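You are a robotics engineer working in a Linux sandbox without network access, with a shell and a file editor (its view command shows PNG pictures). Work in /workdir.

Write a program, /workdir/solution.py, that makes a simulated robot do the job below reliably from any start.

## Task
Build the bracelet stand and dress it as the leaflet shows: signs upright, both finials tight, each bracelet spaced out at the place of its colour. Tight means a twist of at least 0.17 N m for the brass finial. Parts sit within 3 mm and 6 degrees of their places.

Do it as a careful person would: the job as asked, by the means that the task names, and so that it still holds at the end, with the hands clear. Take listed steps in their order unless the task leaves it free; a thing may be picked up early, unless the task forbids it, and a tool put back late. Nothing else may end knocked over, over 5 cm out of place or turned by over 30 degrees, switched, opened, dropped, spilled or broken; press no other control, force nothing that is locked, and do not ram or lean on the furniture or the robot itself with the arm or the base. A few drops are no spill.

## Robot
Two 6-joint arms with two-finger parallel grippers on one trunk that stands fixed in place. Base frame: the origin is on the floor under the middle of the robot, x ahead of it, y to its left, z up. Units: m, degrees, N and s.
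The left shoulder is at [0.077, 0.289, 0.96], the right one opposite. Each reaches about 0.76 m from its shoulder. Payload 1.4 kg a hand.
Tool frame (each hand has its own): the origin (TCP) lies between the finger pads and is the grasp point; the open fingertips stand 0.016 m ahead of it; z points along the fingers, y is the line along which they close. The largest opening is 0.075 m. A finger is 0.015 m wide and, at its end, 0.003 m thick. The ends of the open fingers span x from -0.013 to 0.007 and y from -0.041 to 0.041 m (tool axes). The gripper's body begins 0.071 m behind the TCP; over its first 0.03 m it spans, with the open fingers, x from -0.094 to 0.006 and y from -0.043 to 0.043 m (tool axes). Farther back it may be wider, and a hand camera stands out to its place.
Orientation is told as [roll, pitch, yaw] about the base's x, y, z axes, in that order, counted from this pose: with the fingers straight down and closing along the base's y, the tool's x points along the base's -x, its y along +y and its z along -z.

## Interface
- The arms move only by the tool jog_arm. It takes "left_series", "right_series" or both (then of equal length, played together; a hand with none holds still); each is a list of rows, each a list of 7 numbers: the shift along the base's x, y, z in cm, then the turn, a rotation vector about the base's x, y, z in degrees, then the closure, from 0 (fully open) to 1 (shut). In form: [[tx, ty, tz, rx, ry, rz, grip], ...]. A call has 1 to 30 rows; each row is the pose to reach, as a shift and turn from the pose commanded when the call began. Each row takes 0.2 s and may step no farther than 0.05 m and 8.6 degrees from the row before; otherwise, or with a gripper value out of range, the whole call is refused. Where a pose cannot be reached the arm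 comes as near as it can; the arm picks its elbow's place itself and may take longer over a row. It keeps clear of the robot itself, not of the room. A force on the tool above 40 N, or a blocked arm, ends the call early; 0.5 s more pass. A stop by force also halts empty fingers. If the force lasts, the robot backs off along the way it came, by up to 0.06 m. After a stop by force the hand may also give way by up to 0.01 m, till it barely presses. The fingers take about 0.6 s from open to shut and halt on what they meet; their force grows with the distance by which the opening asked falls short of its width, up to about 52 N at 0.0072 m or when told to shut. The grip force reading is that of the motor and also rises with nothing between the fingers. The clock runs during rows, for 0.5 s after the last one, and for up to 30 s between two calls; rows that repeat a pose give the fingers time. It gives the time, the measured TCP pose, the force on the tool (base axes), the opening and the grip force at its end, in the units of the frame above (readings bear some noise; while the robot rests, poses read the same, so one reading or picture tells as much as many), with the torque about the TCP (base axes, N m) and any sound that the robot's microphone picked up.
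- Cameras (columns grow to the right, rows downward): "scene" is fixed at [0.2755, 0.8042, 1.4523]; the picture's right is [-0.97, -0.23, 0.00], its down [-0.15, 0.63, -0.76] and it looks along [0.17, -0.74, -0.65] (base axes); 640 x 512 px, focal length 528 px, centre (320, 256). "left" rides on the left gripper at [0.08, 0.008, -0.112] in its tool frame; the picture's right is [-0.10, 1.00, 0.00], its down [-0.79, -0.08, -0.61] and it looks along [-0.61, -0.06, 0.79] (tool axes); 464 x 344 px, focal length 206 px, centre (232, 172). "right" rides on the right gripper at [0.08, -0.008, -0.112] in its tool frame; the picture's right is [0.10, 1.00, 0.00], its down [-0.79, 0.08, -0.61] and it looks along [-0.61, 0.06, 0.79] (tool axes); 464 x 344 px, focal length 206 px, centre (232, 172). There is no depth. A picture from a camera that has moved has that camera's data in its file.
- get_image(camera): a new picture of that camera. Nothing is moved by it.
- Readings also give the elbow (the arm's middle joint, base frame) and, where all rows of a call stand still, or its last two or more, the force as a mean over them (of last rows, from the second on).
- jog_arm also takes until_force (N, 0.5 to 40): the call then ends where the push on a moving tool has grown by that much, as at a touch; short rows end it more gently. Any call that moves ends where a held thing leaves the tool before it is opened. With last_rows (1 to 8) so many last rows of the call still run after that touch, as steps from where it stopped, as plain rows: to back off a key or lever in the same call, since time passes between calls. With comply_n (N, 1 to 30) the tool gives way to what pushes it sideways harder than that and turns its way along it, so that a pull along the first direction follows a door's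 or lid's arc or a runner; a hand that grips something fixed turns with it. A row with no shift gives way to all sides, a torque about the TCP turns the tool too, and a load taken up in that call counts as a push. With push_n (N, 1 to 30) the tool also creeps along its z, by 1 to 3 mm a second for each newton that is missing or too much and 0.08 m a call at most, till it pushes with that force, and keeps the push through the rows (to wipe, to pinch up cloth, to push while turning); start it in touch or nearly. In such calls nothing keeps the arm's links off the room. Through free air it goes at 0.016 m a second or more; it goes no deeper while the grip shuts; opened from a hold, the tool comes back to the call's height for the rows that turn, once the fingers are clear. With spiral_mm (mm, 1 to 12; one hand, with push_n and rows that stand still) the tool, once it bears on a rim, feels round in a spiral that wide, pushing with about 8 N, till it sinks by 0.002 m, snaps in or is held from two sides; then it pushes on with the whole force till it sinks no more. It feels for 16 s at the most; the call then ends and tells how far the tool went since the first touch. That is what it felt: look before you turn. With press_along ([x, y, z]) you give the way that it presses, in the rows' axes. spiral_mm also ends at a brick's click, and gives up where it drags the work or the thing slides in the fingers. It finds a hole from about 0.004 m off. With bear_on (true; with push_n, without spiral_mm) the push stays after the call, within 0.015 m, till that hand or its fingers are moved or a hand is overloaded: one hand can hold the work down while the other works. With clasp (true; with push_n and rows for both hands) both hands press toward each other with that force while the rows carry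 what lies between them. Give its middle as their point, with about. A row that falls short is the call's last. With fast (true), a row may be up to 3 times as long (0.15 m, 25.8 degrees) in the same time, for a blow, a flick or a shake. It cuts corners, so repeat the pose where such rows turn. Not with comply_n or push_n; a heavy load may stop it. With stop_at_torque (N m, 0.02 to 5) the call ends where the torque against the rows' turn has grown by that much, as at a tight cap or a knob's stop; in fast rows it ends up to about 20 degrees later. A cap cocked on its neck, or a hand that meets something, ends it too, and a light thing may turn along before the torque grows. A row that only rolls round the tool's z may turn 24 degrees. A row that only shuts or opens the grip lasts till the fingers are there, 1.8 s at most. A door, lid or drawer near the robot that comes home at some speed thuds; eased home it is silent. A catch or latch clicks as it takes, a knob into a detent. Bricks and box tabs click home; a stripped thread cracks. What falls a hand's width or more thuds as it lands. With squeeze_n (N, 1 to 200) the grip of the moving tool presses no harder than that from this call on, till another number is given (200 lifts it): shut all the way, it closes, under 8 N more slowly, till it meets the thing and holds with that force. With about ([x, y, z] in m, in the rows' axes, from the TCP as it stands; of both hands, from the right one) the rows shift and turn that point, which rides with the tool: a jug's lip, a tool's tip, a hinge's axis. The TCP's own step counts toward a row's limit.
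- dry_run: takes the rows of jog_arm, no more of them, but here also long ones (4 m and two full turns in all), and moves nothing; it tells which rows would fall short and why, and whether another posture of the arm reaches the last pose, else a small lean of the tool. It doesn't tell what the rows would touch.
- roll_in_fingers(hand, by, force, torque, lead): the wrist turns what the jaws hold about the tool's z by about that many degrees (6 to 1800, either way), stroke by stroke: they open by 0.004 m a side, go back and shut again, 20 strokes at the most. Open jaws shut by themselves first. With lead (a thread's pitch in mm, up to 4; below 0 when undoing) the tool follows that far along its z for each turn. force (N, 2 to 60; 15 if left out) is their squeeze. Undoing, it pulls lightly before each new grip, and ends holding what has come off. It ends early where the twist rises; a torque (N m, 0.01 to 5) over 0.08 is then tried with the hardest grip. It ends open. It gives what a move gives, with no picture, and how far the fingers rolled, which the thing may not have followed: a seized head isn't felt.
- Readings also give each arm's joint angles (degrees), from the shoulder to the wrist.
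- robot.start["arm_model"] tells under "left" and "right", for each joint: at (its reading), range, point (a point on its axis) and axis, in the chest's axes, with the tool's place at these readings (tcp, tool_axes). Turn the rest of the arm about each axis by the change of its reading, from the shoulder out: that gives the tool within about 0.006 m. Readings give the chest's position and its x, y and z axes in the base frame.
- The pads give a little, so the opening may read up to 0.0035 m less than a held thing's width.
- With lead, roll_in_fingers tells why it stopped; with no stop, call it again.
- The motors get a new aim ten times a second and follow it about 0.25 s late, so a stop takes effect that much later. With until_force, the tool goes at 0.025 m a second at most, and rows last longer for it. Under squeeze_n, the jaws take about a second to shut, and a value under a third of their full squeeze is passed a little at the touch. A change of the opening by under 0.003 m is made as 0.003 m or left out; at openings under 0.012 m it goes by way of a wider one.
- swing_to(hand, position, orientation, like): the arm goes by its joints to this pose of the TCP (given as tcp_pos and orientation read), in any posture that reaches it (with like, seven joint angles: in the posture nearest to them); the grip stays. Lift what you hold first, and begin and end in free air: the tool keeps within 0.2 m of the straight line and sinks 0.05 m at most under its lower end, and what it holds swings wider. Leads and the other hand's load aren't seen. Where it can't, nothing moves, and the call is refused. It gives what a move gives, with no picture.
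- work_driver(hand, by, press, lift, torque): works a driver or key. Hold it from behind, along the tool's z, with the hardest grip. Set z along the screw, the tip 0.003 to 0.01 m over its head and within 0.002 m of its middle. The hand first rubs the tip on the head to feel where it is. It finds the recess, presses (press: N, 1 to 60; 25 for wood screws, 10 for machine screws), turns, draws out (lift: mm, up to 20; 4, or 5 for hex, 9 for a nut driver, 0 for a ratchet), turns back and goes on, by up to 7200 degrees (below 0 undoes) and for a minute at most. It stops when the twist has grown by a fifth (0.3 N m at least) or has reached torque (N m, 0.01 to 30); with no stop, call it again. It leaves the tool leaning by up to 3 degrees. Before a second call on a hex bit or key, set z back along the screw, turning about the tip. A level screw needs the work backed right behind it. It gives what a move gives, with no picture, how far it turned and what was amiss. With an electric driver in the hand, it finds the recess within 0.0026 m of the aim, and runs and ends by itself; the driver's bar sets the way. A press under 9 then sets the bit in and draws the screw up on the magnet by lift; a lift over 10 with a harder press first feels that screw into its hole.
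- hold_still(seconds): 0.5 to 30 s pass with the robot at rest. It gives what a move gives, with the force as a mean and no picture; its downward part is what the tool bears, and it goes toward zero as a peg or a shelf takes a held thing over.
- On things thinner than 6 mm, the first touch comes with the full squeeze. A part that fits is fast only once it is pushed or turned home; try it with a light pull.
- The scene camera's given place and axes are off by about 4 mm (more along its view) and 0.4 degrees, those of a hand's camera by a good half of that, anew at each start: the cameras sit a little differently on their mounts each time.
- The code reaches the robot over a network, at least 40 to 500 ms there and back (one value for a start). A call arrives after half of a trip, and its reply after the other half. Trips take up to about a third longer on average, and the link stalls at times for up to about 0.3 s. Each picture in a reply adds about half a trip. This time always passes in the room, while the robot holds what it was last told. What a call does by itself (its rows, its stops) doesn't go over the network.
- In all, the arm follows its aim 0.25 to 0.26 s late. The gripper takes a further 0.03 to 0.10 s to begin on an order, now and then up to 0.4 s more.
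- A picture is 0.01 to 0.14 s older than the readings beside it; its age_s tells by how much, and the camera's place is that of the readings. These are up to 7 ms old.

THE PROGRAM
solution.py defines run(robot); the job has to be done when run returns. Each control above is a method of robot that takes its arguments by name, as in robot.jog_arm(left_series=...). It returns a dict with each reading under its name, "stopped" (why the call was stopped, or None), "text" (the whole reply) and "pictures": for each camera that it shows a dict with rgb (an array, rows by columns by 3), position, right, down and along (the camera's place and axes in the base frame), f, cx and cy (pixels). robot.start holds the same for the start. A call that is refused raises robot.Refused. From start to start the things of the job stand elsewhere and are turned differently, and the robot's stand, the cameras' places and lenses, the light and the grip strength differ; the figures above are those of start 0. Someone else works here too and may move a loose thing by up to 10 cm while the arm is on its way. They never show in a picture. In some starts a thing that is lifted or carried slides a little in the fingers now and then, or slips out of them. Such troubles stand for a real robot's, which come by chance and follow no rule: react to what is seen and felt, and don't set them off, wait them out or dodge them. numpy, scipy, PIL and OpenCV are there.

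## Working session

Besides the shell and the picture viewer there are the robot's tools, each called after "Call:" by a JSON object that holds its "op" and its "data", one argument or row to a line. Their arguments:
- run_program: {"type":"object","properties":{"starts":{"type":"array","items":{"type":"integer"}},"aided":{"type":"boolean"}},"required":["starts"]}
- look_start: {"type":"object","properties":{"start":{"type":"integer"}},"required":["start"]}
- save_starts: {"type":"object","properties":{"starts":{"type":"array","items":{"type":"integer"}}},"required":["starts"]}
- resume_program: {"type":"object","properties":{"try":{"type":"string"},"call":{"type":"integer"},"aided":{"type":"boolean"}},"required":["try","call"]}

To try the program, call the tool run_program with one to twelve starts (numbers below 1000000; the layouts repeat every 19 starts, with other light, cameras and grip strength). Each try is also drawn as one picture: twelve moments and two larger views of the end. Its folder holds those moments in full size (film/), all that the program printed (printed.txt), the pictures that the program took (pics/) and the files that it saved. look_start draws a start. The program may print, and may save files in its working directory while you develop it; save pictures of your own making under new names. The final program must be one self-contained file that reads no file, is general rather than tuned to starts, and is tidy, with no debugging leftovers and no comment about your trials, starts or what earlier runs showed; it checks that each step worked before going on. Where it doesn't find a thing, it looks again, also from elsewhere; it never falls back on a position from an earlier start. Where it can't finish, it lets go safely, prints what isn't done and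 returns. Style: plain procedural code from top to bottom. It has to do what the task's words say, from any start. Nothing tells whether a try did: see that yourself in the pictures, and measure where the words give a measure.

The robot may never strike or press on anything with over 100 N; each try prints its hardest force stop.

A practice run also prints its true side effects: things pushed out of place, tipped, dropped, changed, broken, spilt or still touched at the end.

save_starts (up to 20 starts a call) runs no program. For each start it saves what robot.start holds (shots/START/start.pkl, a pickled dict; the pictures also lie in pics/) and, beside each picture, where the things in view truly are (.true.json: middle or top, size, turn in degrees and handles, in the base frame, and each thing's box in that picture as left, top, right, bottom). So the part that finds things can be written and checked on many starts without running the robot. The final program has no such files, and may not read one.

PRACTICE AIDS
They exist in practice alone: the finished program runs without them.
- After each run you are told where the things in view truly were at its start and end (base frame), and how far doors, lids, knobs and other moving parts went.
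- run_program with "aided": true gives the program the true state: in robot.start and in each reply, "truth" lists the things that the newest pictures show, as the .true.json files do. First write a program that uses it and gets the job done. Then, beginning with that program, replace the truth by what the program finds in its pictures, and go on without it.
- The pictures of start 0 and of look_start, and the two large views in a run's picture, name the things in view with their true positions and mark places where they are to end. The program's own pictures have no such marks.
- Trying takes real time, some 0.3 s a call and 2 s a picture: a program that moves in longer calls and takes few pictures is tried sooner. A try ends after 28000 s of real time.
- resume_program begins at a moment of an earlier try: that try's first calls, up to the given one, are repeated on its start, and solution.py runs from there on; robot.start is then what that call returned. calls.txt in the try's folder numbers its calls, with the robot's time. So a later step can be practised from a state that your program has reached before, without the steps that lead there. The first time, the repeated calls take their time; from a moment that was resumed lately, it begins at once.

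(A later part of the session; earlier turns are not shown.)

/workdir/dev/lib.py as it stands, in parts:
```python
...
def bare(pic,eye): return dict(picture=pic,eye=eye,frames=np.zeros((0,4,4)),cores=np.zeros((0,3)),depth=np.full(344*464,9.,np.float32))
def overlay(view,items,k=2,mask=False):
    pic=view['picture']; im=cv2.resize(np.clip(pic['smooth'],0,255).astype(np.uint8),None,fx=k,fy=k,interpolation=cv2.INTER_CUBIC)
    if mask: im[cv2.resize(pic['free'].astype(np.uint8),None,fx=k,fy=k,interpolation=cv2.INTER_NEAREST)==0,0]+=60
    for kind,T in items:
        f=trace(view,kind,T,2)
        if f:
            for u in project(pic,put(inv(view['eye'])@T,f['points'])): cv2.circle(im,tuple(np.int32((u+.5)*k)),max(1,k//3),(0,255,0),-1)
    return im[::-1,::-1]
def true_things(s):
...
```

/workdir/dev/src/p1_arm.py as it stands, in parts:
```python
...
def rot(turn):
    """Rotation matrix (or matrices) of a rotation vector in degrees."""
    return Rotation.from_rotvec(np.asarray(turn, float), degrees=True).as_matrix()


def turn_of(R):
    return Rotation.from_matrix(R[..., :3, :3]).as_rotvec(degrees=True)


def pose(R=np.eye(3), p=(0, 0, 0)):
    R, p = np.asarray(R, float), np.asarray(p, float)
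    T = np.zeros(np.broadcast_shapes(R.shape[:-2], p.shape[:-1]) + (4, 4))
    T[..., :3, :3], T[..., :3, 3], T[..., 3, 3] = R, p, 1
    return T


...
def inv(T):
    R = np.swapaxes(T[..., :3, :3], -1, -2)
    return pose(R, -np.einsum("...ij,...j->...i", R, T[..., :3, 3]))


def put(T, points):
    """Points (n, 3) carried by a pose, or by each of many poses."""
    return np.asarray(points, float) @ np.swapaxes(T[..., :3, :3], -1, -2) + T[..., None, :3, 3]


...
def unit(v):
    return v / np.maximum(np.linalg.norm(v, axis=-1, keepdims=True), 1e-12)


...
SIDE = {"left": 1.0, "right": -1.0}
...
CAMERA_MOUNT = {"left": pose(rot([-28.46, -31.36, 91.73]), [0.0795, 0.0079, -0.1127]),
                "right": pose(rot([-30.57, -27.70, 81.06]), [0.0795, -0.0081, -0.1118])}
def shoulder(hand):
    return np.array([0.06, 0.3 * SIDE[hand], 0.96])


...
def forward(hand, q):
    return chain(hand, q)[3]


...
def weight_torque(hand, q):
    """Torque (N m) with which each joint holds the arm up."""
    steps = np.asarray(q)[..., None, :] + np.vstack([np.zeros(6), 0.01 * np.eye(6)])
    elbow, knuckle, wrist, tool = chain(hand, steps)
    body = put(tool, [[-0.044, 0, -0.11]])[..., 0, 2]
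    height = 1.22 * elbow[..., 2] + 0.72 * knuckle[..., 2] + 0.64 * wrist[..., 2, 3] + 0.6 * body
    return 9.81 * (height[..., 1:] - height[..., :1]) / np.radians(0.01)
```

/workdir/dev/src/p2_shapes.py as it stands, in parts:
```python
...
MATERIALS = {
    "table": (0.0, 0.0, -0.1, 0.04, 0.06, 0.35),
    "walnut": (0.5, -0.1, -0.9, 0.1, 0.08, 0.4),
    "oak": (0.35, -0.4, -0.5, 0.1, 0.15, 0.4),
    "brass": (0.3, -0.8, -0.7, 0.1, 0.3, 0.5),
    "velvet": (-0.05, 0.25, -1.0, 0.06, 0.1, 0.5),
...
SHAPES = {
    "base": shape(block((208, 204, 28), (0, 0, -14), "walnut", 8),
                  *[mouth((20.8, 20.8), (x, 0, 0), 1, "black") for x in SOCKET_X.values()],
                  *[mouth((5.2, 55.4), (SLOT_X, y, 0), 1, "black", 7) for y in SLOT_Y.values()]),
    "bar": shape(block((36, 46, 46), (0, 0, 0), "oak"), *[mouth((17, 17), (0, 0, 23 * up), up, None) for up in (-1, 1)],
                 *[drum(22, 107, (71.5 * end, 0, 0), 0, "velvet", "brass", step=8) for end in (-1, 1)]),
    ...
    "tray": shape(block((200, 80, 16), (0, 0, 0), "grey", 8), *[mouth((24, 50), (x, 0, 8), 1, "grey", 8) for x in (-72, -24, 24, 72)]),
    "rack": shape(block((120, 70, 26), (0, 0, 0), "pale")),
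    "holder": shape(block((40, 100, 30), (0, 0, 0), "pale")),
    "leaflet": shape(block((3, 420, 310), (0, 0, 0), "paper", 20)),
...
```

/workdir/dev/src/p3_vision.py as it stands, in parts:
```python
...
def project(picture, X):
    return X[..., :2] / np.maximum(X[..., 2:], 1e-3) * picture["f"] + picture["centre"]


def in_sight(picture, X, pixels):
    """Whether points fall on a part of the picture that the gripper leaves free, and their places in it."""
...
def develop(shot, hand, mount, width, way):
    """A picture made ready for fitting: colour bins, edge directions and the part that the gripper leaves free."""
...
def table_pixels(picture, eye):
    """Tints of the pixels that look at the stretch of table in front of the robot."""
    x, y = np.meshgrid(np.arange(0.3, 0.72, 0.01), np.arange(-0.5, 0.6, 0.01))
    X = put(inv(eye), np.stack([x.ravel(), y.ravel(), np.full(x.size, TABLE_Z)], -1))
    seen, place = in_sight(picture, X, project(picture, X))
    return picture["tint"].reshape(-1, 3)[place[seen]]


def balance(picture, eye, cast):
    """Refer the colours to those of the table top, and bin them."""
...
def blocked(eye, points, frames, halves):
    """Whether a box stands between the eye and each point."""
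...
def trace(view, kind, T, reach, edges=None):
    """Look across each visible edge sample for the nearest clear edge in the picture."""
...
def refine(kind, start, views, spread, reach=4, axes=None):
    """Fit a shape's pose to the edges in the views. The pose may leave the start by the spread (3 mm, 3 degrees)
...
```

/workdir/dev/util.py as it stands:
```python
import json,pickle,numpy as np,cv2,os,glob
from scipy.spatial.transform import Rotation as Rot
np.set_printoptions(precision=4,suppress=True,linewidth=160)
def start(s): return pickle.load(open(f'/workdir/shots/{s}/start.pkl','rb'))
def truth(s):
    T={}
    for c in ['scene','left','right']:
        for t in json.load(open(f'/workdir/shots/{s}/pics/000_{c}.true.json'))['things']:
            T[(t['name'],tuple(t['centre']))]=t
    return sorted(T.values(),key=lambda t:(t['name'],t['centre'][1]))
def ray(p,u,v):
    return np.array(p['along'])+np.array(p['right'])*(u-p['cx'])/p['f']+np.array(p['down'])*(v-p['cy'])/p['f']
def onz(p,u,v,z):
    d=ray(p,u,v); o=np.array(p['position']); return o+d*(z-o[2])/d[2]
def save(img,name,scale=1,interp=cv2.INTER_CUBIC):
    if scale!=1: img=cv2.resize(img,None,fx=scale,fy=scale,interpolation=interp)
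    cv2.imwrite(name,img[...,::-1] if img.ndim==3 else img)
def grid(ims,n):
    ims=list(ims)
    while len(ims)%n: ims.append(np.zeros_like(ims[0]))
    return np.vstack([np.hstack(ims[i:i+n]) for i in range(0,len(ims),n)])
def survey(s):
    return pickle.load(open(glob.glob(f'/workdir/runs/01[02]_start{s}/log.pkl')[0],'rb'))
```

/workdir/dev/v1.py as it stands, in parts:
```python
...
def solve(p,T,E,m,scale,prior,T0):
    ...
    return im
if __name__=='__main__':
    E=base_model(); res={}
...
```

View /tmp/a.png

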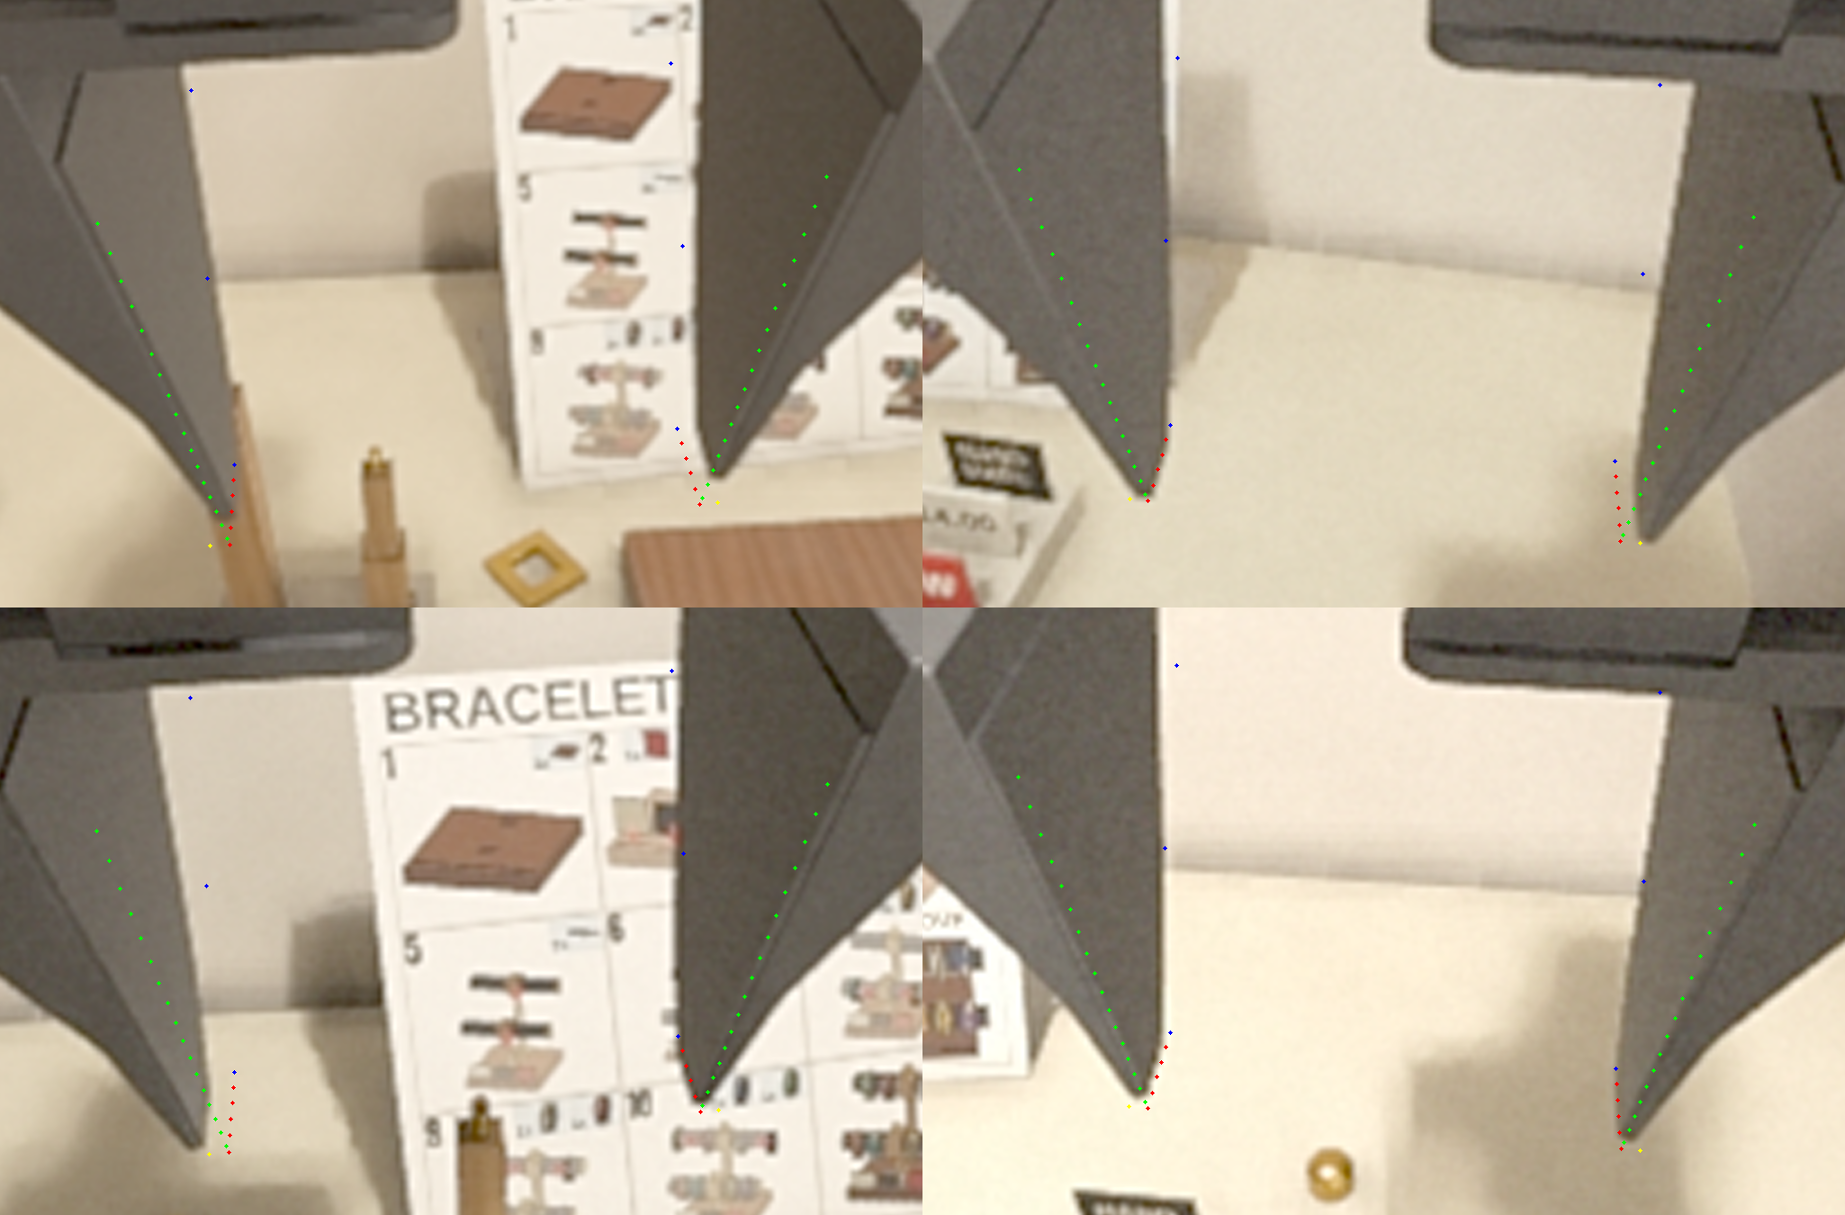

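```bash
cd /workdir/dev && cat > fingers.py <<'E'
from lib import *
# polyline per finger: (x, y beyond half opening, z)
P=np.array([[-42,2,-24],[-26,2,-10.5],[-9,2,15],[6,2,15],[6,4,15],[6,8,-8],[6,17,-30],[6,24,-45]],float)
def make(P,w):
    E=[];I=[]
    for sd in(-1,1):
        Q=(P+[0,w/2,0])*[1,sd,1]
        for k in range(len(P)-1):
            a,b=Q[k],Q[k+1]; n=max(1,int(np.linalg.norm(b-a)/2.5))
            for t in (np.arange(n)+.5)/n: E.append(np.r_[(a+(b-a)*t)/1000,unit(b-a),[.6,0,-.8],[.6,0,-.8],0]); I.append((sd,k,t))
    return np.array(E),I
D=[]
for s in range(15):
    L,M=survey(s)
    for h in SIDE:
        V=[]
        for p in L:
            if p['cam']==h and p['w']>.07:
                pic=develop(p,h,CAMERA_MOUNT[h],p['w'],p['way']); pic['free'][:]=True; V.append(bare(pic,CAMERA_MOUNT[h]))
        D.append(dict(s=s,h=h,V=V,T=np.eye(4)))
for it in range(8):
    E,I=make(P,75); SHAPES['fingers']=dict(edges=E,frames=np.zeros((0,4,4)),cores=np.zeros((0,3)))
    A=[];b=[]
    for d in D:
        d['T'],d['ql'],n,H=refine('fingers',np.eye(4),d['V'],[2.5,2.5,2.5,.2,.2,.2],10,axes=pose(p=CAMERA_MOUNT[d['h']][:3,3])); d['H']=H
    mean=np.mean([d['T'][:3,3] for d in D],0)
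    for d in D:
        for v in d['V']:
            f=trace(v,'fingers',d['T'],3); C=inv(v['eye'])@d['T']
            for j,w in enumerate(f['which']):
                sd,k,t=I[w]; X=put(C,f['points'][j:j+1]); u=project(v['picture'],X)[0]; r=(f['pixels'][j]-u)@f['normal'][j]
                g=(project(v['picture'],put(C,f['points'][j]+np.diag([1,sd,1])*.001))-u)@f['normal'][j]
                row=np.zeros(P.shape); row[k]+=g*(1-t); row[k+1]+=g*t; wt=f['weight'][j]/(1+(r/1.)**2); A.append(row.ravel()*wt); b.append(r*wt)
    A=np.array(A); b=np.array(b); sg=np.tile([.03,1,.3],(len(P),1)); sg[4:,0]=.001
    x=np.linalg.solve(A.T@A+np.diag(sg.ravel()**-2.),A.T@b).reshape(P.shape); P=P+x; P[:,0]+=mean[0]*1000; P[:,2]+=mean[2]*1000
    print(it,np.mean([d['ql'] for d in D]).round(3),np.std(b).round(3),mean*1000,np.std([d['T'][:3,3] for d in D],0)*1000)
print(P.round(1).tolist()); print(np.sqrt(np.diag(np.linalg.inv(D[0]['H'][:3,:3])))*1000, sorted(round(d['ql'],2) for d in D))
save(grid([overlay(d['V'][0],[('fingers',d['T'])],5)[84*5:219*5,129*5:334*5] for d in D[6:10]],2),'/tmp/a.png',.8)
E
python fingers.py
```

```text
0 0.748 0.348 [-3.3804  0.1021  2.3451] [1.7463 1.3446 1.4489]
1 0.939 0.283 [-0.5086  0.193   1.425 ] [1.8662 1.4321 2.3739]
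2 0.967 0.202 [-0.0143  0.1997 -0.0033] [1.9061 1.4322 2.5766]
3 0.967 0.19 [-0.006   0.2011 -0.0123] [1.9069 1.4322 2.5837]
4 0.967 0.186 [ 0.0004  0.2017 -0.0173] [1.9063 1.4325 2.5852]
5 0.968 0.183 [-0.0008  0.2036 -0.0126] [1.9071 1.4329 2.5898]
6 0.967 0.181 [ 0.0003  0.2036 -0.0076] [1.9073 1.4334 2.5882]
7 0.967 0.179 [ 0.0015  0.2045 -0.0148] [1.9068 1.4341 2.5888]
[[-45.9, 3.4, -20.1], [-29.9, 1.8, -5.0], [-12.9, 1.9, 19.3], [2.1, 1.3, 19.6], [2.1, 4.4, 19.9], [2.1, 9.3, -7.9], [2.1, 16.9, -26.1], [2.1, 23.3, -41.3]]
[0.1259 0.0614 0.3519] [np.float64(0.94), np.float64(0.94), np.float64(0.95), np.float64(0.95), np.float64(0.95), np.float64(0.96), np.float64(0.96), np.float64(0.96), np.float64(0.96), np.float64(0.96), np.float64(0.96), np.float64(0.96), np.float64(0.96), np.float64(0.97), np.float64(0.97), np.float64(0.97), np.float64(0.97), np.float64(0.97), np.float64(0.97), np.float64(0.97), np.float64(0.97), np.float64(0.98), np.float64(0.98), np.float64(0.98), np.float64(0.98), np.float64(0.98), np.float64(0.98), np.float64(0.98), np.float64(0.98), np.float64(0.98)]
```

View /tmp/a.png

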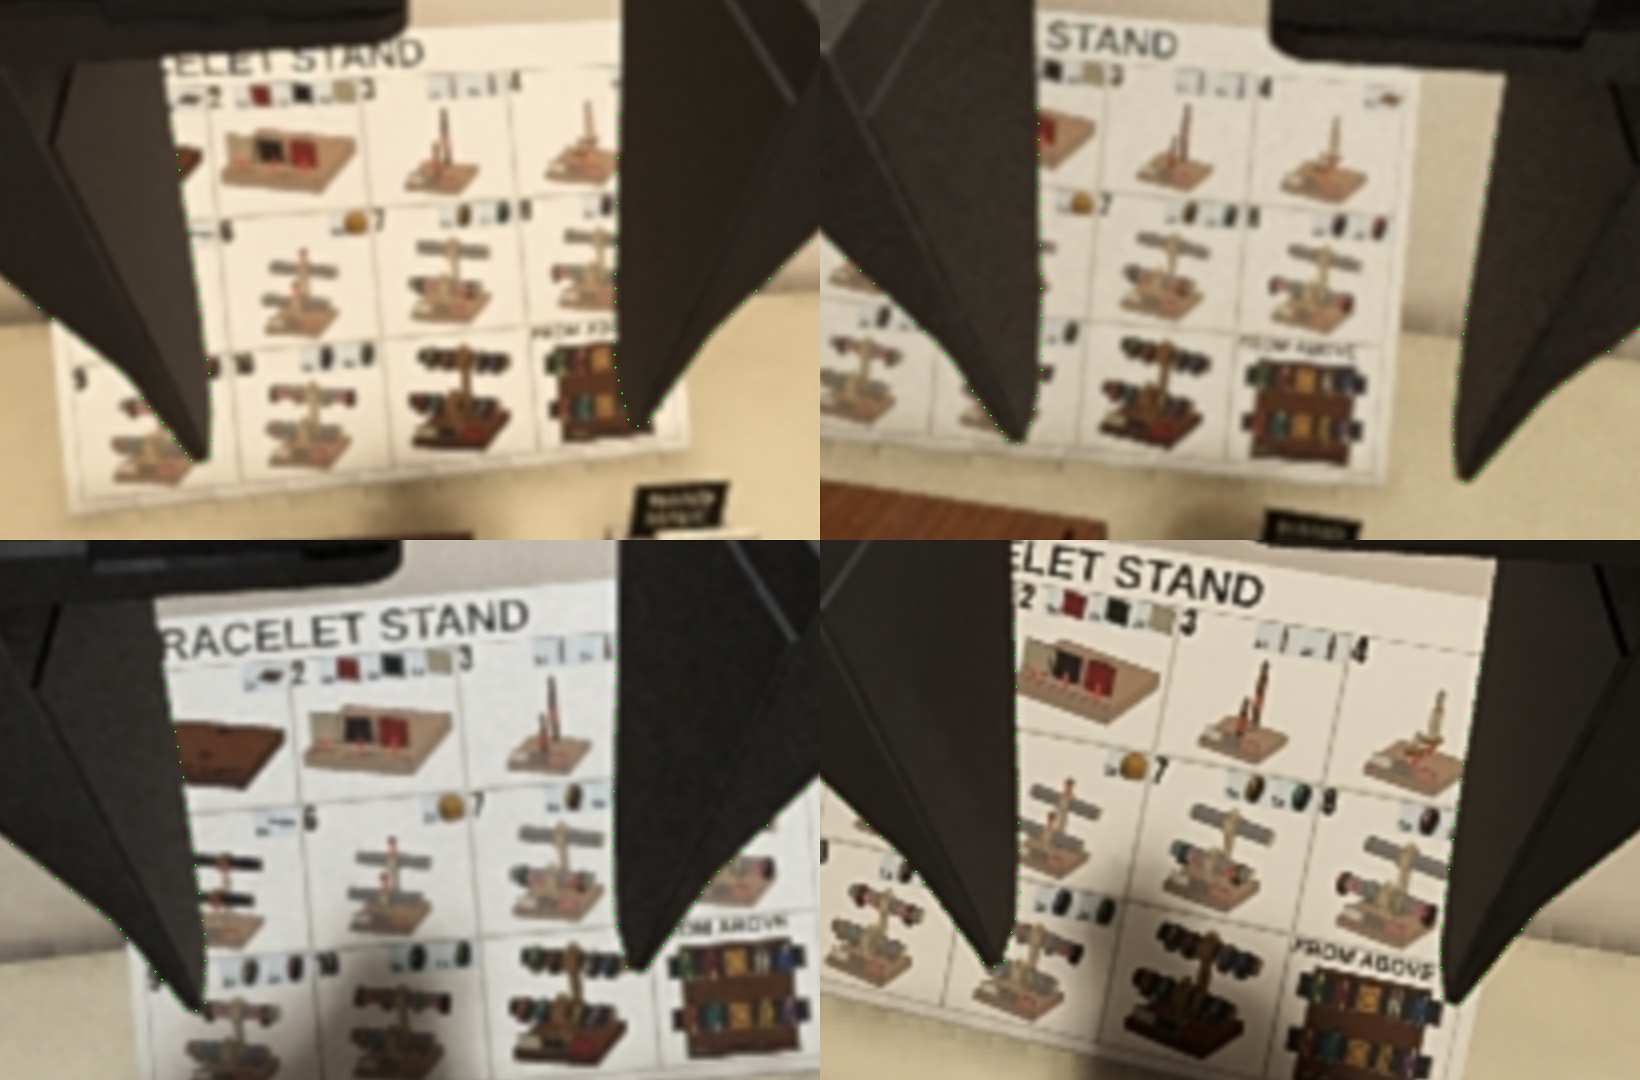

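```bash
cd /workdir/dev && sed -i 's/^P=np.array.*/P=np.array([[-45.9, 3.4, -20.1], [-29.9, 1.8, -5.0], [-12.9, 1.9, 19.3], [2.1, 1.3, 19.6], [2.1, 4.4, 19.9], [2.1, 9.3, -7.9], [2.1, 16.9, -26.1], [2.1, 23.3, -41.3]]); c=np.array([79.7,-37.5,-112.3]); P=c+(P-c)*.966/' fingers.py && sed -i 's/range(8)/range(4)/' fingers.py && python fingers.py | cut -c1-300
```

```text
0 0.967 0.18 [ 0.0143  0.1932 -0.0713] [1.8427 1.3908 2.5125]
1 0.968 0.179 [ 0.0022  0.1933 -0.0132] [1.8431 1.3917 2.513 ]
2 0.968 0.179 [ 0.0007  0.1939 -0.009 ] [1.8435 1.3914 2.5123]
3 0.967 0.178 [ 0.0001  0.1931 -0.0085] [1.8441 1.3918 2.514 ]
[[-41.6, 2.0, -23.3], [-26.2, 0.5, -8.1], [-9.7, 0.6, 14.9], [4.8, -0.0, 15.0], [4.8, 2.9, 15.4], [4.8, 7.8, -11.6], [4.8, 15.1, -29.1], [4.8, 21.2, -43.8]]
[0.123  0.0599 0.3401] [np.float64(0.94), np.float64(0.94), np.float64(0.95), np.float64(0.95), np.float64(0.95), np.float64(0.96), np.float64(0.96), np.float64(0.96), np.float64(0.96), np.float64(0.96), np.float64(0.96), np.float64(0.96), np.float64(0.96), np.float64(0.96), np.float64(0.97), np.flo
```

```bash
cd /workdir/dev && cat > cal1.py <<'E'
from lib import *
P=np.array([[-41.6, 2.0, -23.3], [-26.2, 0.5, -8.1], [-9.7, 0.6, 14.9], [4.8, 0, 15.0], [4.8, 2.9, 15.4], [4.8, 7.8, -11.6], [4.8, 15.1, -29.1], [4.8, 21.2, -43.8]])
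E=[]
for sd in(-1,1):
    Q=(P+[0,37.5,0])*[1,sd,1]
    for a,b in zip(Q,Q[1:]):
        n=max(1,int(np.linalg.norm(b-a)/2.5))
        for t in (np.arange(n)+.5)/n: E.append(np.r_[(a+(b-a)*t)/1000,unit(b-a),[.6,0,-.8],[.6,0,-.8],0])
SHAPES['fingers']=dict(edges=np.array(E),frames=np.zeros((0,4,4)),cores=np.zeros((0,3)))
OUT={}
for s in range(15):
    L,M=survey(s); B=dict(true_things(s))['base']
    for h in SIDE:
        V=[]; S=[]
        for p in L:
            if p['cam']==h and p['w']>.07:
                pic=develop(p,h,CAMERA_MOUNT[h],p['w'],p['way']); pic['free'][:]=True; V.append(bare(pic,CAMERA_MOUNT[h]))
        mount=inv(refine('fingers',np.eye(4),V,[2.5,2.5,2.5,.02,.02,.02],10)[0])@CAMERA_MOUNT[h]
        for i,p in enumerate(L):
            if p['cam']!=h: continue
            pic=develop(p,h,mount,p['w'],p['way']); eye=forward(h,pic['q'])@mount
            T,ql,n,H=refine('base',B,[bare(pic,eye)],[10,10,10,5,5,5],30,axes=eye)
            S.append(dict(i=i,q=pic['q'],way=p['way'],T=inv(eye)@T,H=H,ql=ql,n=n,tau=weight_torque(h,pic['q'])))
        OUT[s,h]=dict(mount=mount,S=S,B=B)
        print(s,h[0],' '.join('%d/%d'%(100*x['ql'],x['n']) for x in S))
pickle.dump(OUT,open('/tmp/sight.pkl','wb'))
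E
python cal1.py | head -12
cat > cal2.py <<'E'
from lib import *
np.set_printoptions(precision=2,linewidth=200)
OUT=pickle.load(open('/tmp/sight.pkl','rb'))
def cam(h,p,q,way,tau,mount):
    T=forward(h,q+p[:6]+p[17:23]*way+p[23:29]*tau+p[29:35]*np.tanh(tau/.1)); sh=pose(p=shoulder(h))
    return sh@pose(rot([p[9],p[10],0]),p[6:9]/1000)@inv(sh)@T@pose(rot(p[11:14]),p[14:17]/1000)@mount
sig=np.r_[1.5,1.5,1.5,3,3,4, 5,5,5,.7,.7, .3,.3,.3,.4,.4,.4, [.15]*6, 1e-3,.05,.05,.3,.3,1e-3, 1e-3,1e-3,1e-3,.2,.2,1e-3]
mean=np.zeros(35); mean[10]=-.8; mean[17:23]=-np.array([0.14,0.07,0.02,0.04,0.08,0.09]); mean[23:29]=-np.array([0,.04,.04,.2,0,0]); mean[32:34]=-.2
R=[]; CAL={}
for (s,h),o in OUT.items():
    S=[x for x in o['S'] if x['ql']>.8 and x['n']>60]
    q,way,tau,T=[np.array([x[k] for x in S]) for k in('q','way','tau','T')]
    W=np.array([np.linalg.cholesky(np.linalg.inv(np.linalg.inv(x['H']+np.eye(6))+np.diag([.0003**2]*3+[np.radians(.06)**2]*3))).T for x in S])
    def res(z,raw=False):
        C=cam(h,mean+z*sig,q,way,tau,o['mount']); D=T@inv(inv(C)@o['B'])
        if raw: return ((C@T)[:,:3,3]-o['B'][:3,3])*1000
        return np.r_[np.einsum('nij,nj->ni',W,np.c_[D[:,:3,3],np.radians(turn_of(D))]).ravel(),z]
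    f=least_squares(res,np.zeros(35),loss='soft_l1',f_scale=2); p=mean+f.x*sig; R.append(p); CAL[s,h]=p
    if s<5: print(s,h[0],len(S),'cost %.0f'%f.cost,np.sqrt((res(f.x,True)**2).mean(0)),p[:11])
R=np.array(R); print('mean',R.mean(0)); print('sd  ',R.std(0)); print('L',R[::2,:11].mean(0),'R',R[1::2,:11].mean(0))
pickle.dump(CAL,open('/tmp/cal.pkl','wb'))
E
python cal2.py
```

```text
0 l 98/165 47/208 95/87 97/127 97/130 50/151 60/150 88/24 84/29 87/214 88/214 85/179 87/179 87/195 87/195 97/172 97/170 90/196 0/0
0 r 95/165 98/201 97/108 97/117 97/117 98/168 98/172 86/27 91/31 98/214 98/214 98/184 98/184 98/208 98/206 98/191 98/189 98/163 0/0
1 l 56/106 90/214 90/103 94/138 95/140 40/142 41/145 54/8 40/22 96/214 95/214 52/184 53/184 61/197 61/196 46/178 48/176 45/150 0/0
1 r 97/167 98/214 97/103 97/143 97/143 98/162 98/166 91/31 42/39 92/214 97/214 98/214 98/214 98/206 98/206 98/175 98/175 98/174 0/0
2 l 97/132 96/214 97/116 93/141 96/139 97/134 97/134 57/4 55/6 97/214 98/214 98/184 97/184 97/187 97/184 98/165 98/161 98/151 0/0
2 r 97/182 98/209 95/96 97/140 97/138 98/161 98/168 91/33 63/19 98/214 97/214 98/214 98/214 98/211 98/212 98/174 98/173 97/156 0/0
3 l 95/214 96/135 95/71 97/214 94/214 94/214 95/117 89/73 96/160 98/149 97/184 98/184 98/214 84/29
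3 r 93/145 95/186 96/87 98/214 92/153 93/157 33/6 50/64 94/214 94/191 94/152 98/183 96/214 0/0
4 l 96/186 96/197 97/140 98/147 89/174 91/177 74/47 74/28 84/214 88/214 92/214 98/174 94/165 0/0
4 r 97/139 98/212 97/139 98/149 97/111 97/113 0/0 0/0 92/214 97/186 97/135 98/161 98/193 0/0
5 l 46/140 98/214 97/111 97/111 96/125 97/128 0/6 0/0 96/158 98/174 98/214 97/139 97/135 0/0
5 r 86/129 83/202 98/168 97/134 76/118 75/125 0/0 0/0 90/198 90/194 84/120 97/141 98/176 0/0
0 l 13 cost 8 [0.71 0.91 0.89] [-0.46  0.24  0.13  0.21 -0.71 -3.47  0.25 -4.23 -0.59 -0.02 -0.8 ]
0 r 16 cost 17 [0.53 0.8  0.58] [ 0.62  1.24  0.13 -0.37  0.35  1.02  2.37 -4.09  2.54  0.02 -1.2 ]
1 l 6 cost 8 [0.46 0.4  0.44] [  0.42  -0.15   0.09  -3.29   0.21   1.27 -10.05   5.02   2.19   0.46  -0.76]
1 r 16 cost 17 [0.62 0.76 0.52] [ 0.27  0.21  0.19  0.27  1.65  1.62  2.3   1.48  0.17  0.35 -0.71]
2 l 16 cost 20 [0.64 0.96 0.66] [-0.48  0.65  0.81 -1.01 -0.82  1.33 -2.03  0.61  2.56  0.06 -1.22]
2 r 16 cost 21 [0.54 0.75 0.64] [ 0.39  1.03  0.69  0.13  0.01  1.01  7.04 -5.74  1.07  0.23 -1.58]
3 l 13 cost 14 [0.81 0.97 0.84] [-0.16  0.62  0.07 -0.83 -0.33  2.26 -4.25  1.73 -0.17 -0.06 -1.36]
3 r 11 cost 5 [0.61 0.72 0.66] [-0.1   0.75  0.03 -0.54  0.73 -2.64 -4.47  3.05  1.84 -0.02 -1.03]
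4 l 11 cost 4 [0.4  0.42 0.42] [ 0.99  0.    0.63 -0.53  2.31 -0.54  2.1   0.22  1.61 -0.07 -0.75]
4 r 11 cost 7 [0.42 0.6  0.6 ] [-0.11  1.07  0.75  0.43  1.3  -3.13  3.67  6.49  2.69  0.14 -1.29]
mean [ 0.01  0.37  0.29 -0.6  -0.11 -0.1  -1.07  0.61  0.91  0.02 -0.97  0.02 -0.01 -0.01  0.06  0.01  0.02 -0.12 -0.02  0.   -0.01 -0.05 -0.05  0.   -0.04 -0.05 -0.18  0.02 -0.   -0.   -0.   -0.   -0.14
 -0.19  0.  ]
sd   [0.43 0.45 0.39 1.91 1.31 2.21 7.78 3.9  1.38 0.18 0.25 0.14 0.12 0.03 0.17 0.06 0.04 0.05 0.04 0.04 0.02 0.03 0.04 0.   0.01 0.01 0.08 0.05 0.   0.   0.   0.   0.05 0.11 0.  ]
L [ 0.03  0.29  0.3  -0.35 -0.15  0.64 -0.23  1.85  0.6   0.03 -0.92] R [-0.01  0.46  0.28 -0.86 -0.07 -0.84 -1.91 -0.63  1.22  0.01 -1.01]
```

```bash
cd /workdir/dev && cat >> lib.py <<'E'
def oldcam(h,p,q,way,tau,mount):
    T=forward(h,q+p[:6]+p[17:23]*way+p[23:29]*tau+p[29:35]*np.tanh(tau/.1)); sh=pose(p=shoulder(h))
    return sh@pose(rot([p[9],p[10],0]),p[6:9]/1000)@inv(sh)@T@pose(rot(p[11:14]),p[14:17]/1000)@mount
def true_views(s):
    CAL=pickle.load(open('/tmp/cal.pkl','rb')); OUT=pickle.load(open('/tmp/sight.pkl','rb')); L,M=survey(s); V=[]
    for h in SIDE:
        o=OUT[s,h]; W=[]
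        for x in o['S']:
            p=L[x['i']]; pic=develop(p,h,o['mount'],p['w'],p['way']); W.append(bare(pic,oldcam(h,CAL[s,h],x['q'],x['way'],x['tau'],o['mount'])))
        t=np.vstack([table_pixels(v['picture'],v['eye']) for v in W]); t=t[t[:,2]>np.percentile(t[:,2],45)]; cast=np.median(t,0)
        for v in W: balance(v['picture'],v['eye'],cast)
        V+=W
    return V
def more_things(s):
    T=true_things(s); d=dict(T)
    T.append(('holder',pose(p=np.r_[(d['short post'][:2,3]+d['tall post'][:2,3])/2,.755]))); T.append(('rack',pose(p=np.r_[d['cream sign'][:2,3],.753])))
    return T
def crop(v,items,at,size=.09,k=6):
    X=put(inv(v['eye']),[at])[0]; u=project(v['picture'],X); r=int(size*206/X[2]); 
    if not in_sight(v['picture'],X,u)[0]: return None
    im=overlay(v,items,k)[::-1,::-1]; return cv2.resize(cv2.getRectSubPix(np.ascontiguousarray(im),(2*r*k,2*r*k),tuple((u+.5)*k)),(460,460),interpolation=cv2.INTER_AREA)[::-1,::-1]
E
cat > /tmp/v.py <<'E'
import sys; sys.path.insert(0,'/workdir/dev')
from lib import *
ims=[]
for s,name,dz,size in ((7,'rack',0.02,.08),(7,'holder',0.05,.1),(7,'bar',0,.1)):
    V=true_views(s); T=more_things(s); at=dict(T)[name][:3,3]+[0,0,dz]
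    V.sort(key=lambda v:np.linalg.norm(v['eye'][:3,3]-at)); c=[crop(v,T,at,size) for v in V[:16]]; ims+=[x for x in c if x is not None][:8:2]
save(grid(ims,4),'/tmp/a.png',1)
E
python /tmp/v.py
```

```text
(no output)
```

View /tmp/a.png

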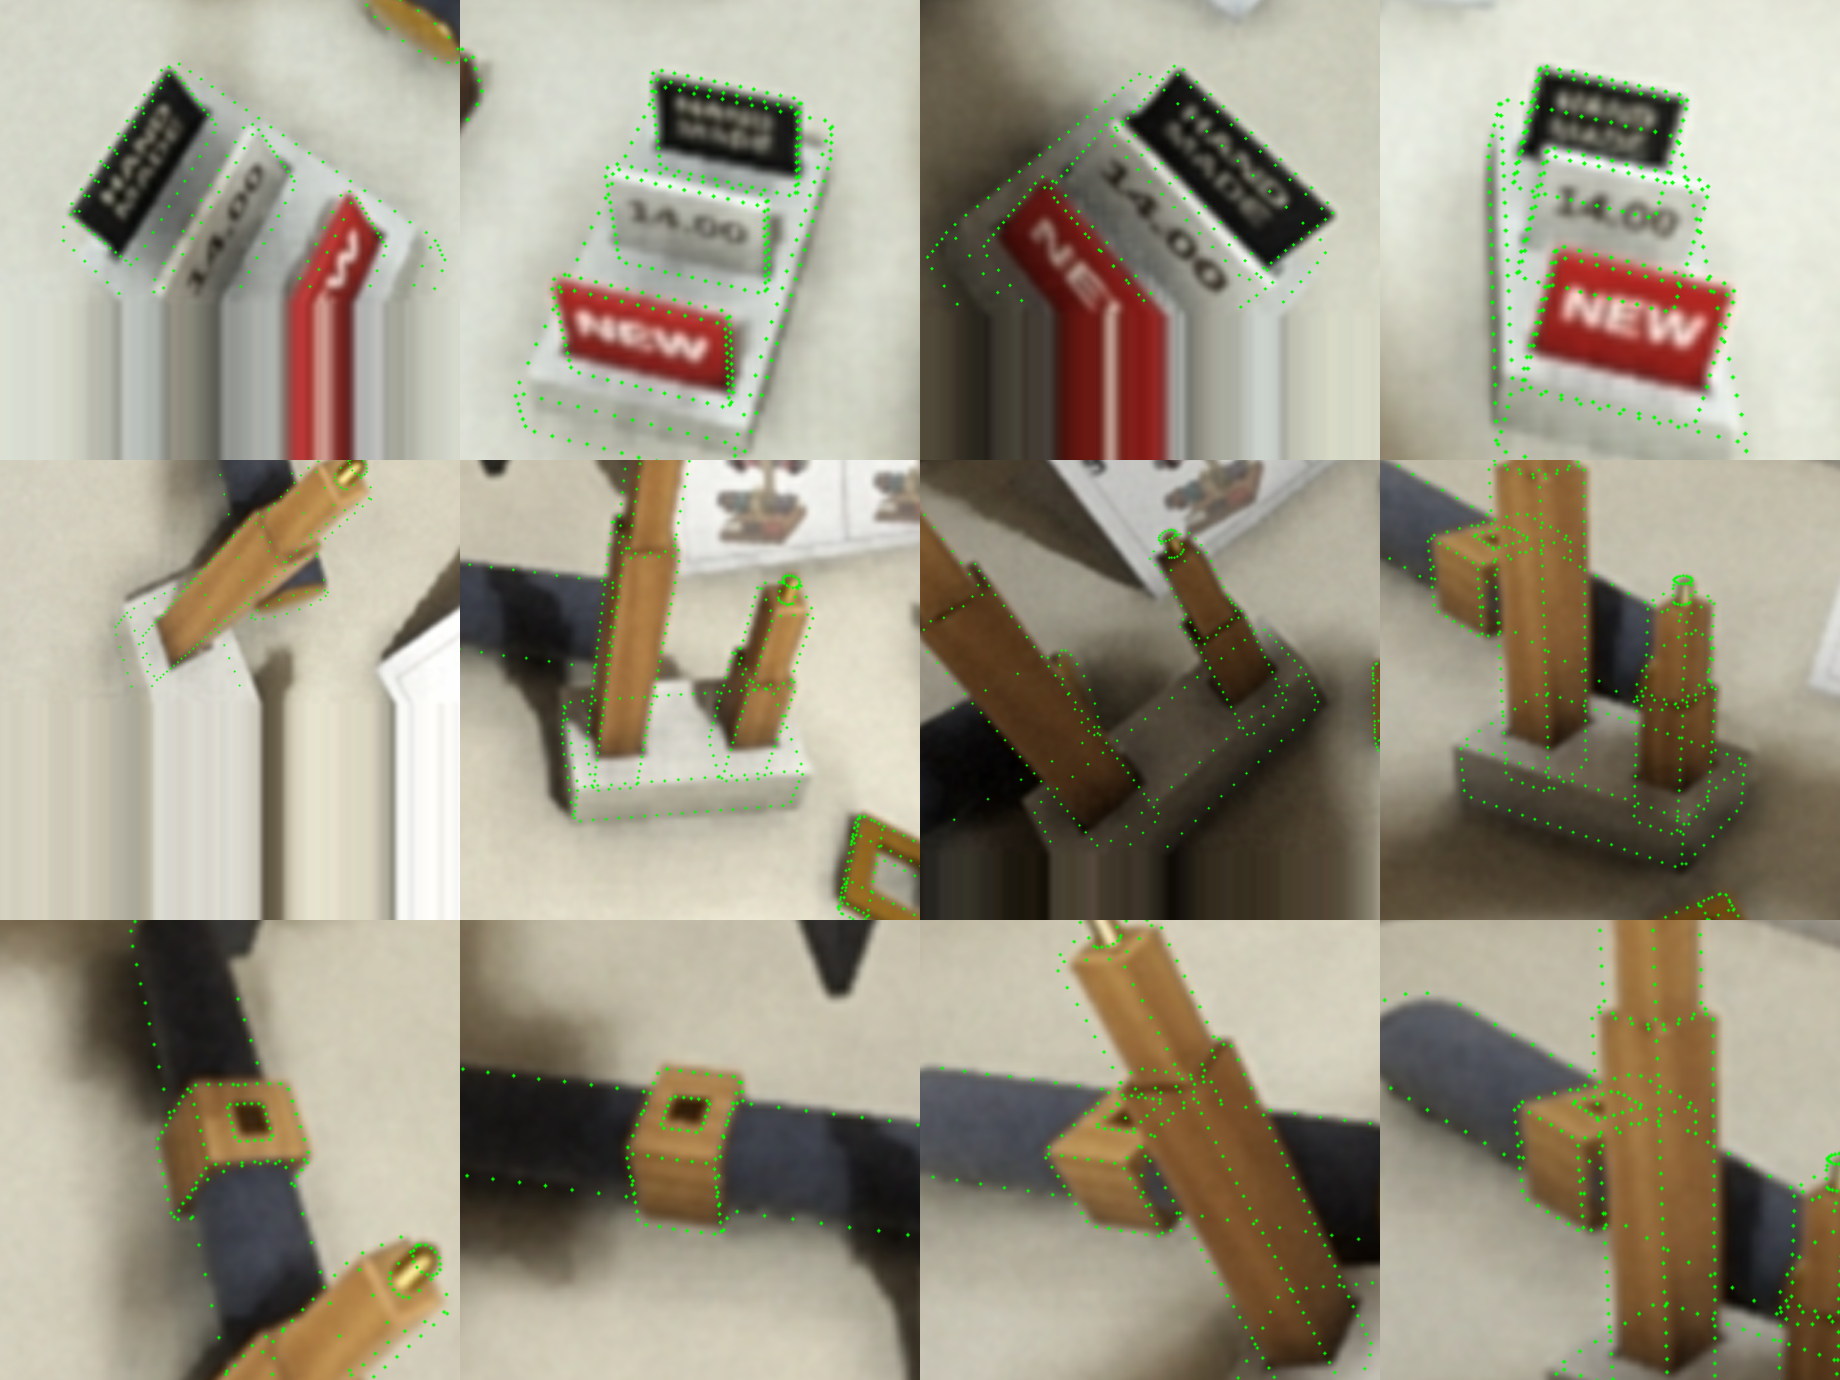

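```bash
cd /workdir/dev && sed -i 's/block((120, 70, 26)/block((108, 70, 24)/; s/block((40, 100, 30)/block((40, 96, 26)/' src/p2_shapes.py && sed -i 's/,.755\]/,.753]/; s/np.r_\[d\[.cream sign.\]\[:2,3\],.753\]/np.r_[d["cream sign"][:2,3],.752]/' lib.py && cat > colours.py <<'E'
from lib import *
np.set_printoptions(precision=2,linewidth=200)
def solids(T):
    return np.concatenate([P@SHAPES[k]['frames'] for k,P in T]),np.concatenate([SHAPES[k]['cores'] for k,P in T])
def samples(v,k,P,F,C):
    sk=SHAPES[k]['skin'][:400]; W=put(P,sk[:,:3]); X=put(inv(v['eye']),W); seen,place=in_sight(v['picture'],X,project(v['picture'],X))
    face=-(unit(W-v['eye'][:3,3])*(sk[:,3:6]@P[:3,:3].T)).sum(1); ok=seen&(face>.4)&(np.linalg.norm(X,axis=1)<.6)
    ok[ok]=~blocked(v['eye'][:3,3],W[ok],F,C)
    return v['picture']['tint'].reshape(-1,3)[place[ok]],sk[ok,6].astype(int)
if __name__=='__main__':
  A={}
  for s in range(15):
    V=true_views(s); T=more_things(s); F,C=solids(T)
    for v in V:
        t=table_pixels(v['picture'],v['eye']); A.setdefault(('-','table'),[]).append(t[np.abs(t[:,:2]).max(1)<.15][::10])
        for k,P in T:
            t,m=samples(v,k,P,F,C)
            for j in set(m): A.setdefault((k,list(MATERIALS)[j]),[]).append(t[m==j])
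  for k,a in sorted(A.items()):
    a=np.vstack(a); p=np.percentile(a,[16,50,84],axis=0); print(k,len(a),'med',p[1],'sd',(p[2]-p[0])/2)
    for lo,hi in((-3,-1.5),(-1.5,-.8),(-.8,-.3),(-.3,1)):
        b=a[(a[:,2]>lo)&(a[:,2]<hi)]
        if len(b)>.08*len(a) and k[1] in('table','walnut','oak','brass','velvet') and k[0]!='short post': p=np.percentile(b,[16,50,84],axis=0); print('      ',lo,'%.2f'%(len(b)/len(a)),p[1],(p[2]-p[0])/2)
E
python colours.py
```

```text
('-', 'table') 78597 med [ 0.   -0.   -0.06] sd [0.02 0.03 0.26]
       -0.8 0.16 [ 0.04 -0.05 -0.5 ] [0.03 0.07 0.16]
       -0.3 0.76 [ 0.   -0.   -0.03] [0.01 0.02 0.07]
('bar', 'brass') 2701 med [ 0.28 -0.69 -0.86] sd [0.06 0.24 0.19]
       -1.5 0.65 [ 0.29 -0.77 -0.93] [0.04 0.19 0.16]
       -0.8 0.33 [ 0.24 -0.54 -0.72] [0.06 0.26 0.1 ]
('bar', 'oak') 10436 med [ 0.22 -0.32 -0.66] sd [0.05 0.09 0.39]
       -1.5 0.34 [ 0.26 -0.31 -1.01] [0.06 0.11 0.21]
       -0.8 0.55 [ 0.21 -0.34 -0.43] [0.04 0.07 0.17]
('bar', 'velvet') 24042 med [-0.03  0.16 -1.  ] sd [0.03 0.06 0.3 ]
       -3 0.14 [-0.    0.12 -1.73] [0.04 0.06 0.19]
       -1.5 0.74 [-0.03  0.17 -1.  ] [0.03 0.04 0.17]
       -0.8 0.12 [-0.02  0.14 -0.72] [0.03 0.08 0.09]
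('base', 'walnut') 43419 med [ 0.35 -0.21 -0.92] sd [0.04 0.05 0.19]
       -1.5 0.87 [ 0.35 -0.21 -0.93] [0.03 0.04 0.13]
('black sign', 'black') 18431 med [ 0.02 -0.03 -1.22] sd [0.03 0.06 0.57]
('bracelet', 'black') 18416 med [ 0.11  0.01 -2.1 ] sd [0.1  0.1  0.65]
('bracelet', 'laced') 20434 med [ 0.12 -0.17 -1.01] sd [0.31 0.31 0.53]
('collar', 'brass') 24974 med [ 0.27 -0.66 -0.97] sd [0.08 0.26 0.31]
       -1.5 0.65 [ 0.28 -0.71 -1.06] [0.04 0.17 0.2 ]
       -0.8 0.25 [ 0.18 -0.35 -0.67] [0.08 0.29 0.15]
('cream sign', 'pale') 18969 med [ 0.01  0.01 -0.33] sd [0.03 0.03 0.26]
('holder', 'pale') 25361 med [ 0.01 -0.01 -0.3 ] sd [0.03 0.05 0.35]
('rack', 'pale') 19902 med [ 0.01  0.   -0.4 ] sd [0.04 0.06 0.36]
('red sign', 'red') 18541 med [ 0.73 -0.01 -0.99] sd [0.43 0.05 0.5 ]
('short post', 'brass') 3997 med [ 0.1  -0.27 -0.39] sd [0.1  0.24 0.36]
('short post', 'oak') 20070 med [ 0.26 -0.35 -0.7 ] sd [0.09 0.15 0.29]
('tall post', 'brass') 2012 med [ 0.11 -0.3  -0.48] sd [0.09 0.23 0.33]
       -1.5 0.15 [ 0.23 -0.56 -1.  ] [0.06 0.22 0.22]
       -0.8 0.52 [ 0.12 -0.32 -0.53] [0.06 0.17 0.15]
       -0.3 0.30 [ 0.04 -0.09 -0.14] [0.04 0.15 0.13]
('tall post', 'oak') 22412 med [ 0.28 -0.37 -0.73] sd [0.06 0.1  0.25]
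       -1.5 0.36 [ 0.3  -0.37 -0.98] [0.03 0.06 0.19]
       -0.8 0.57 [ 0.28 -0.38 -0.66] [0.05 0.08 0.11]
```

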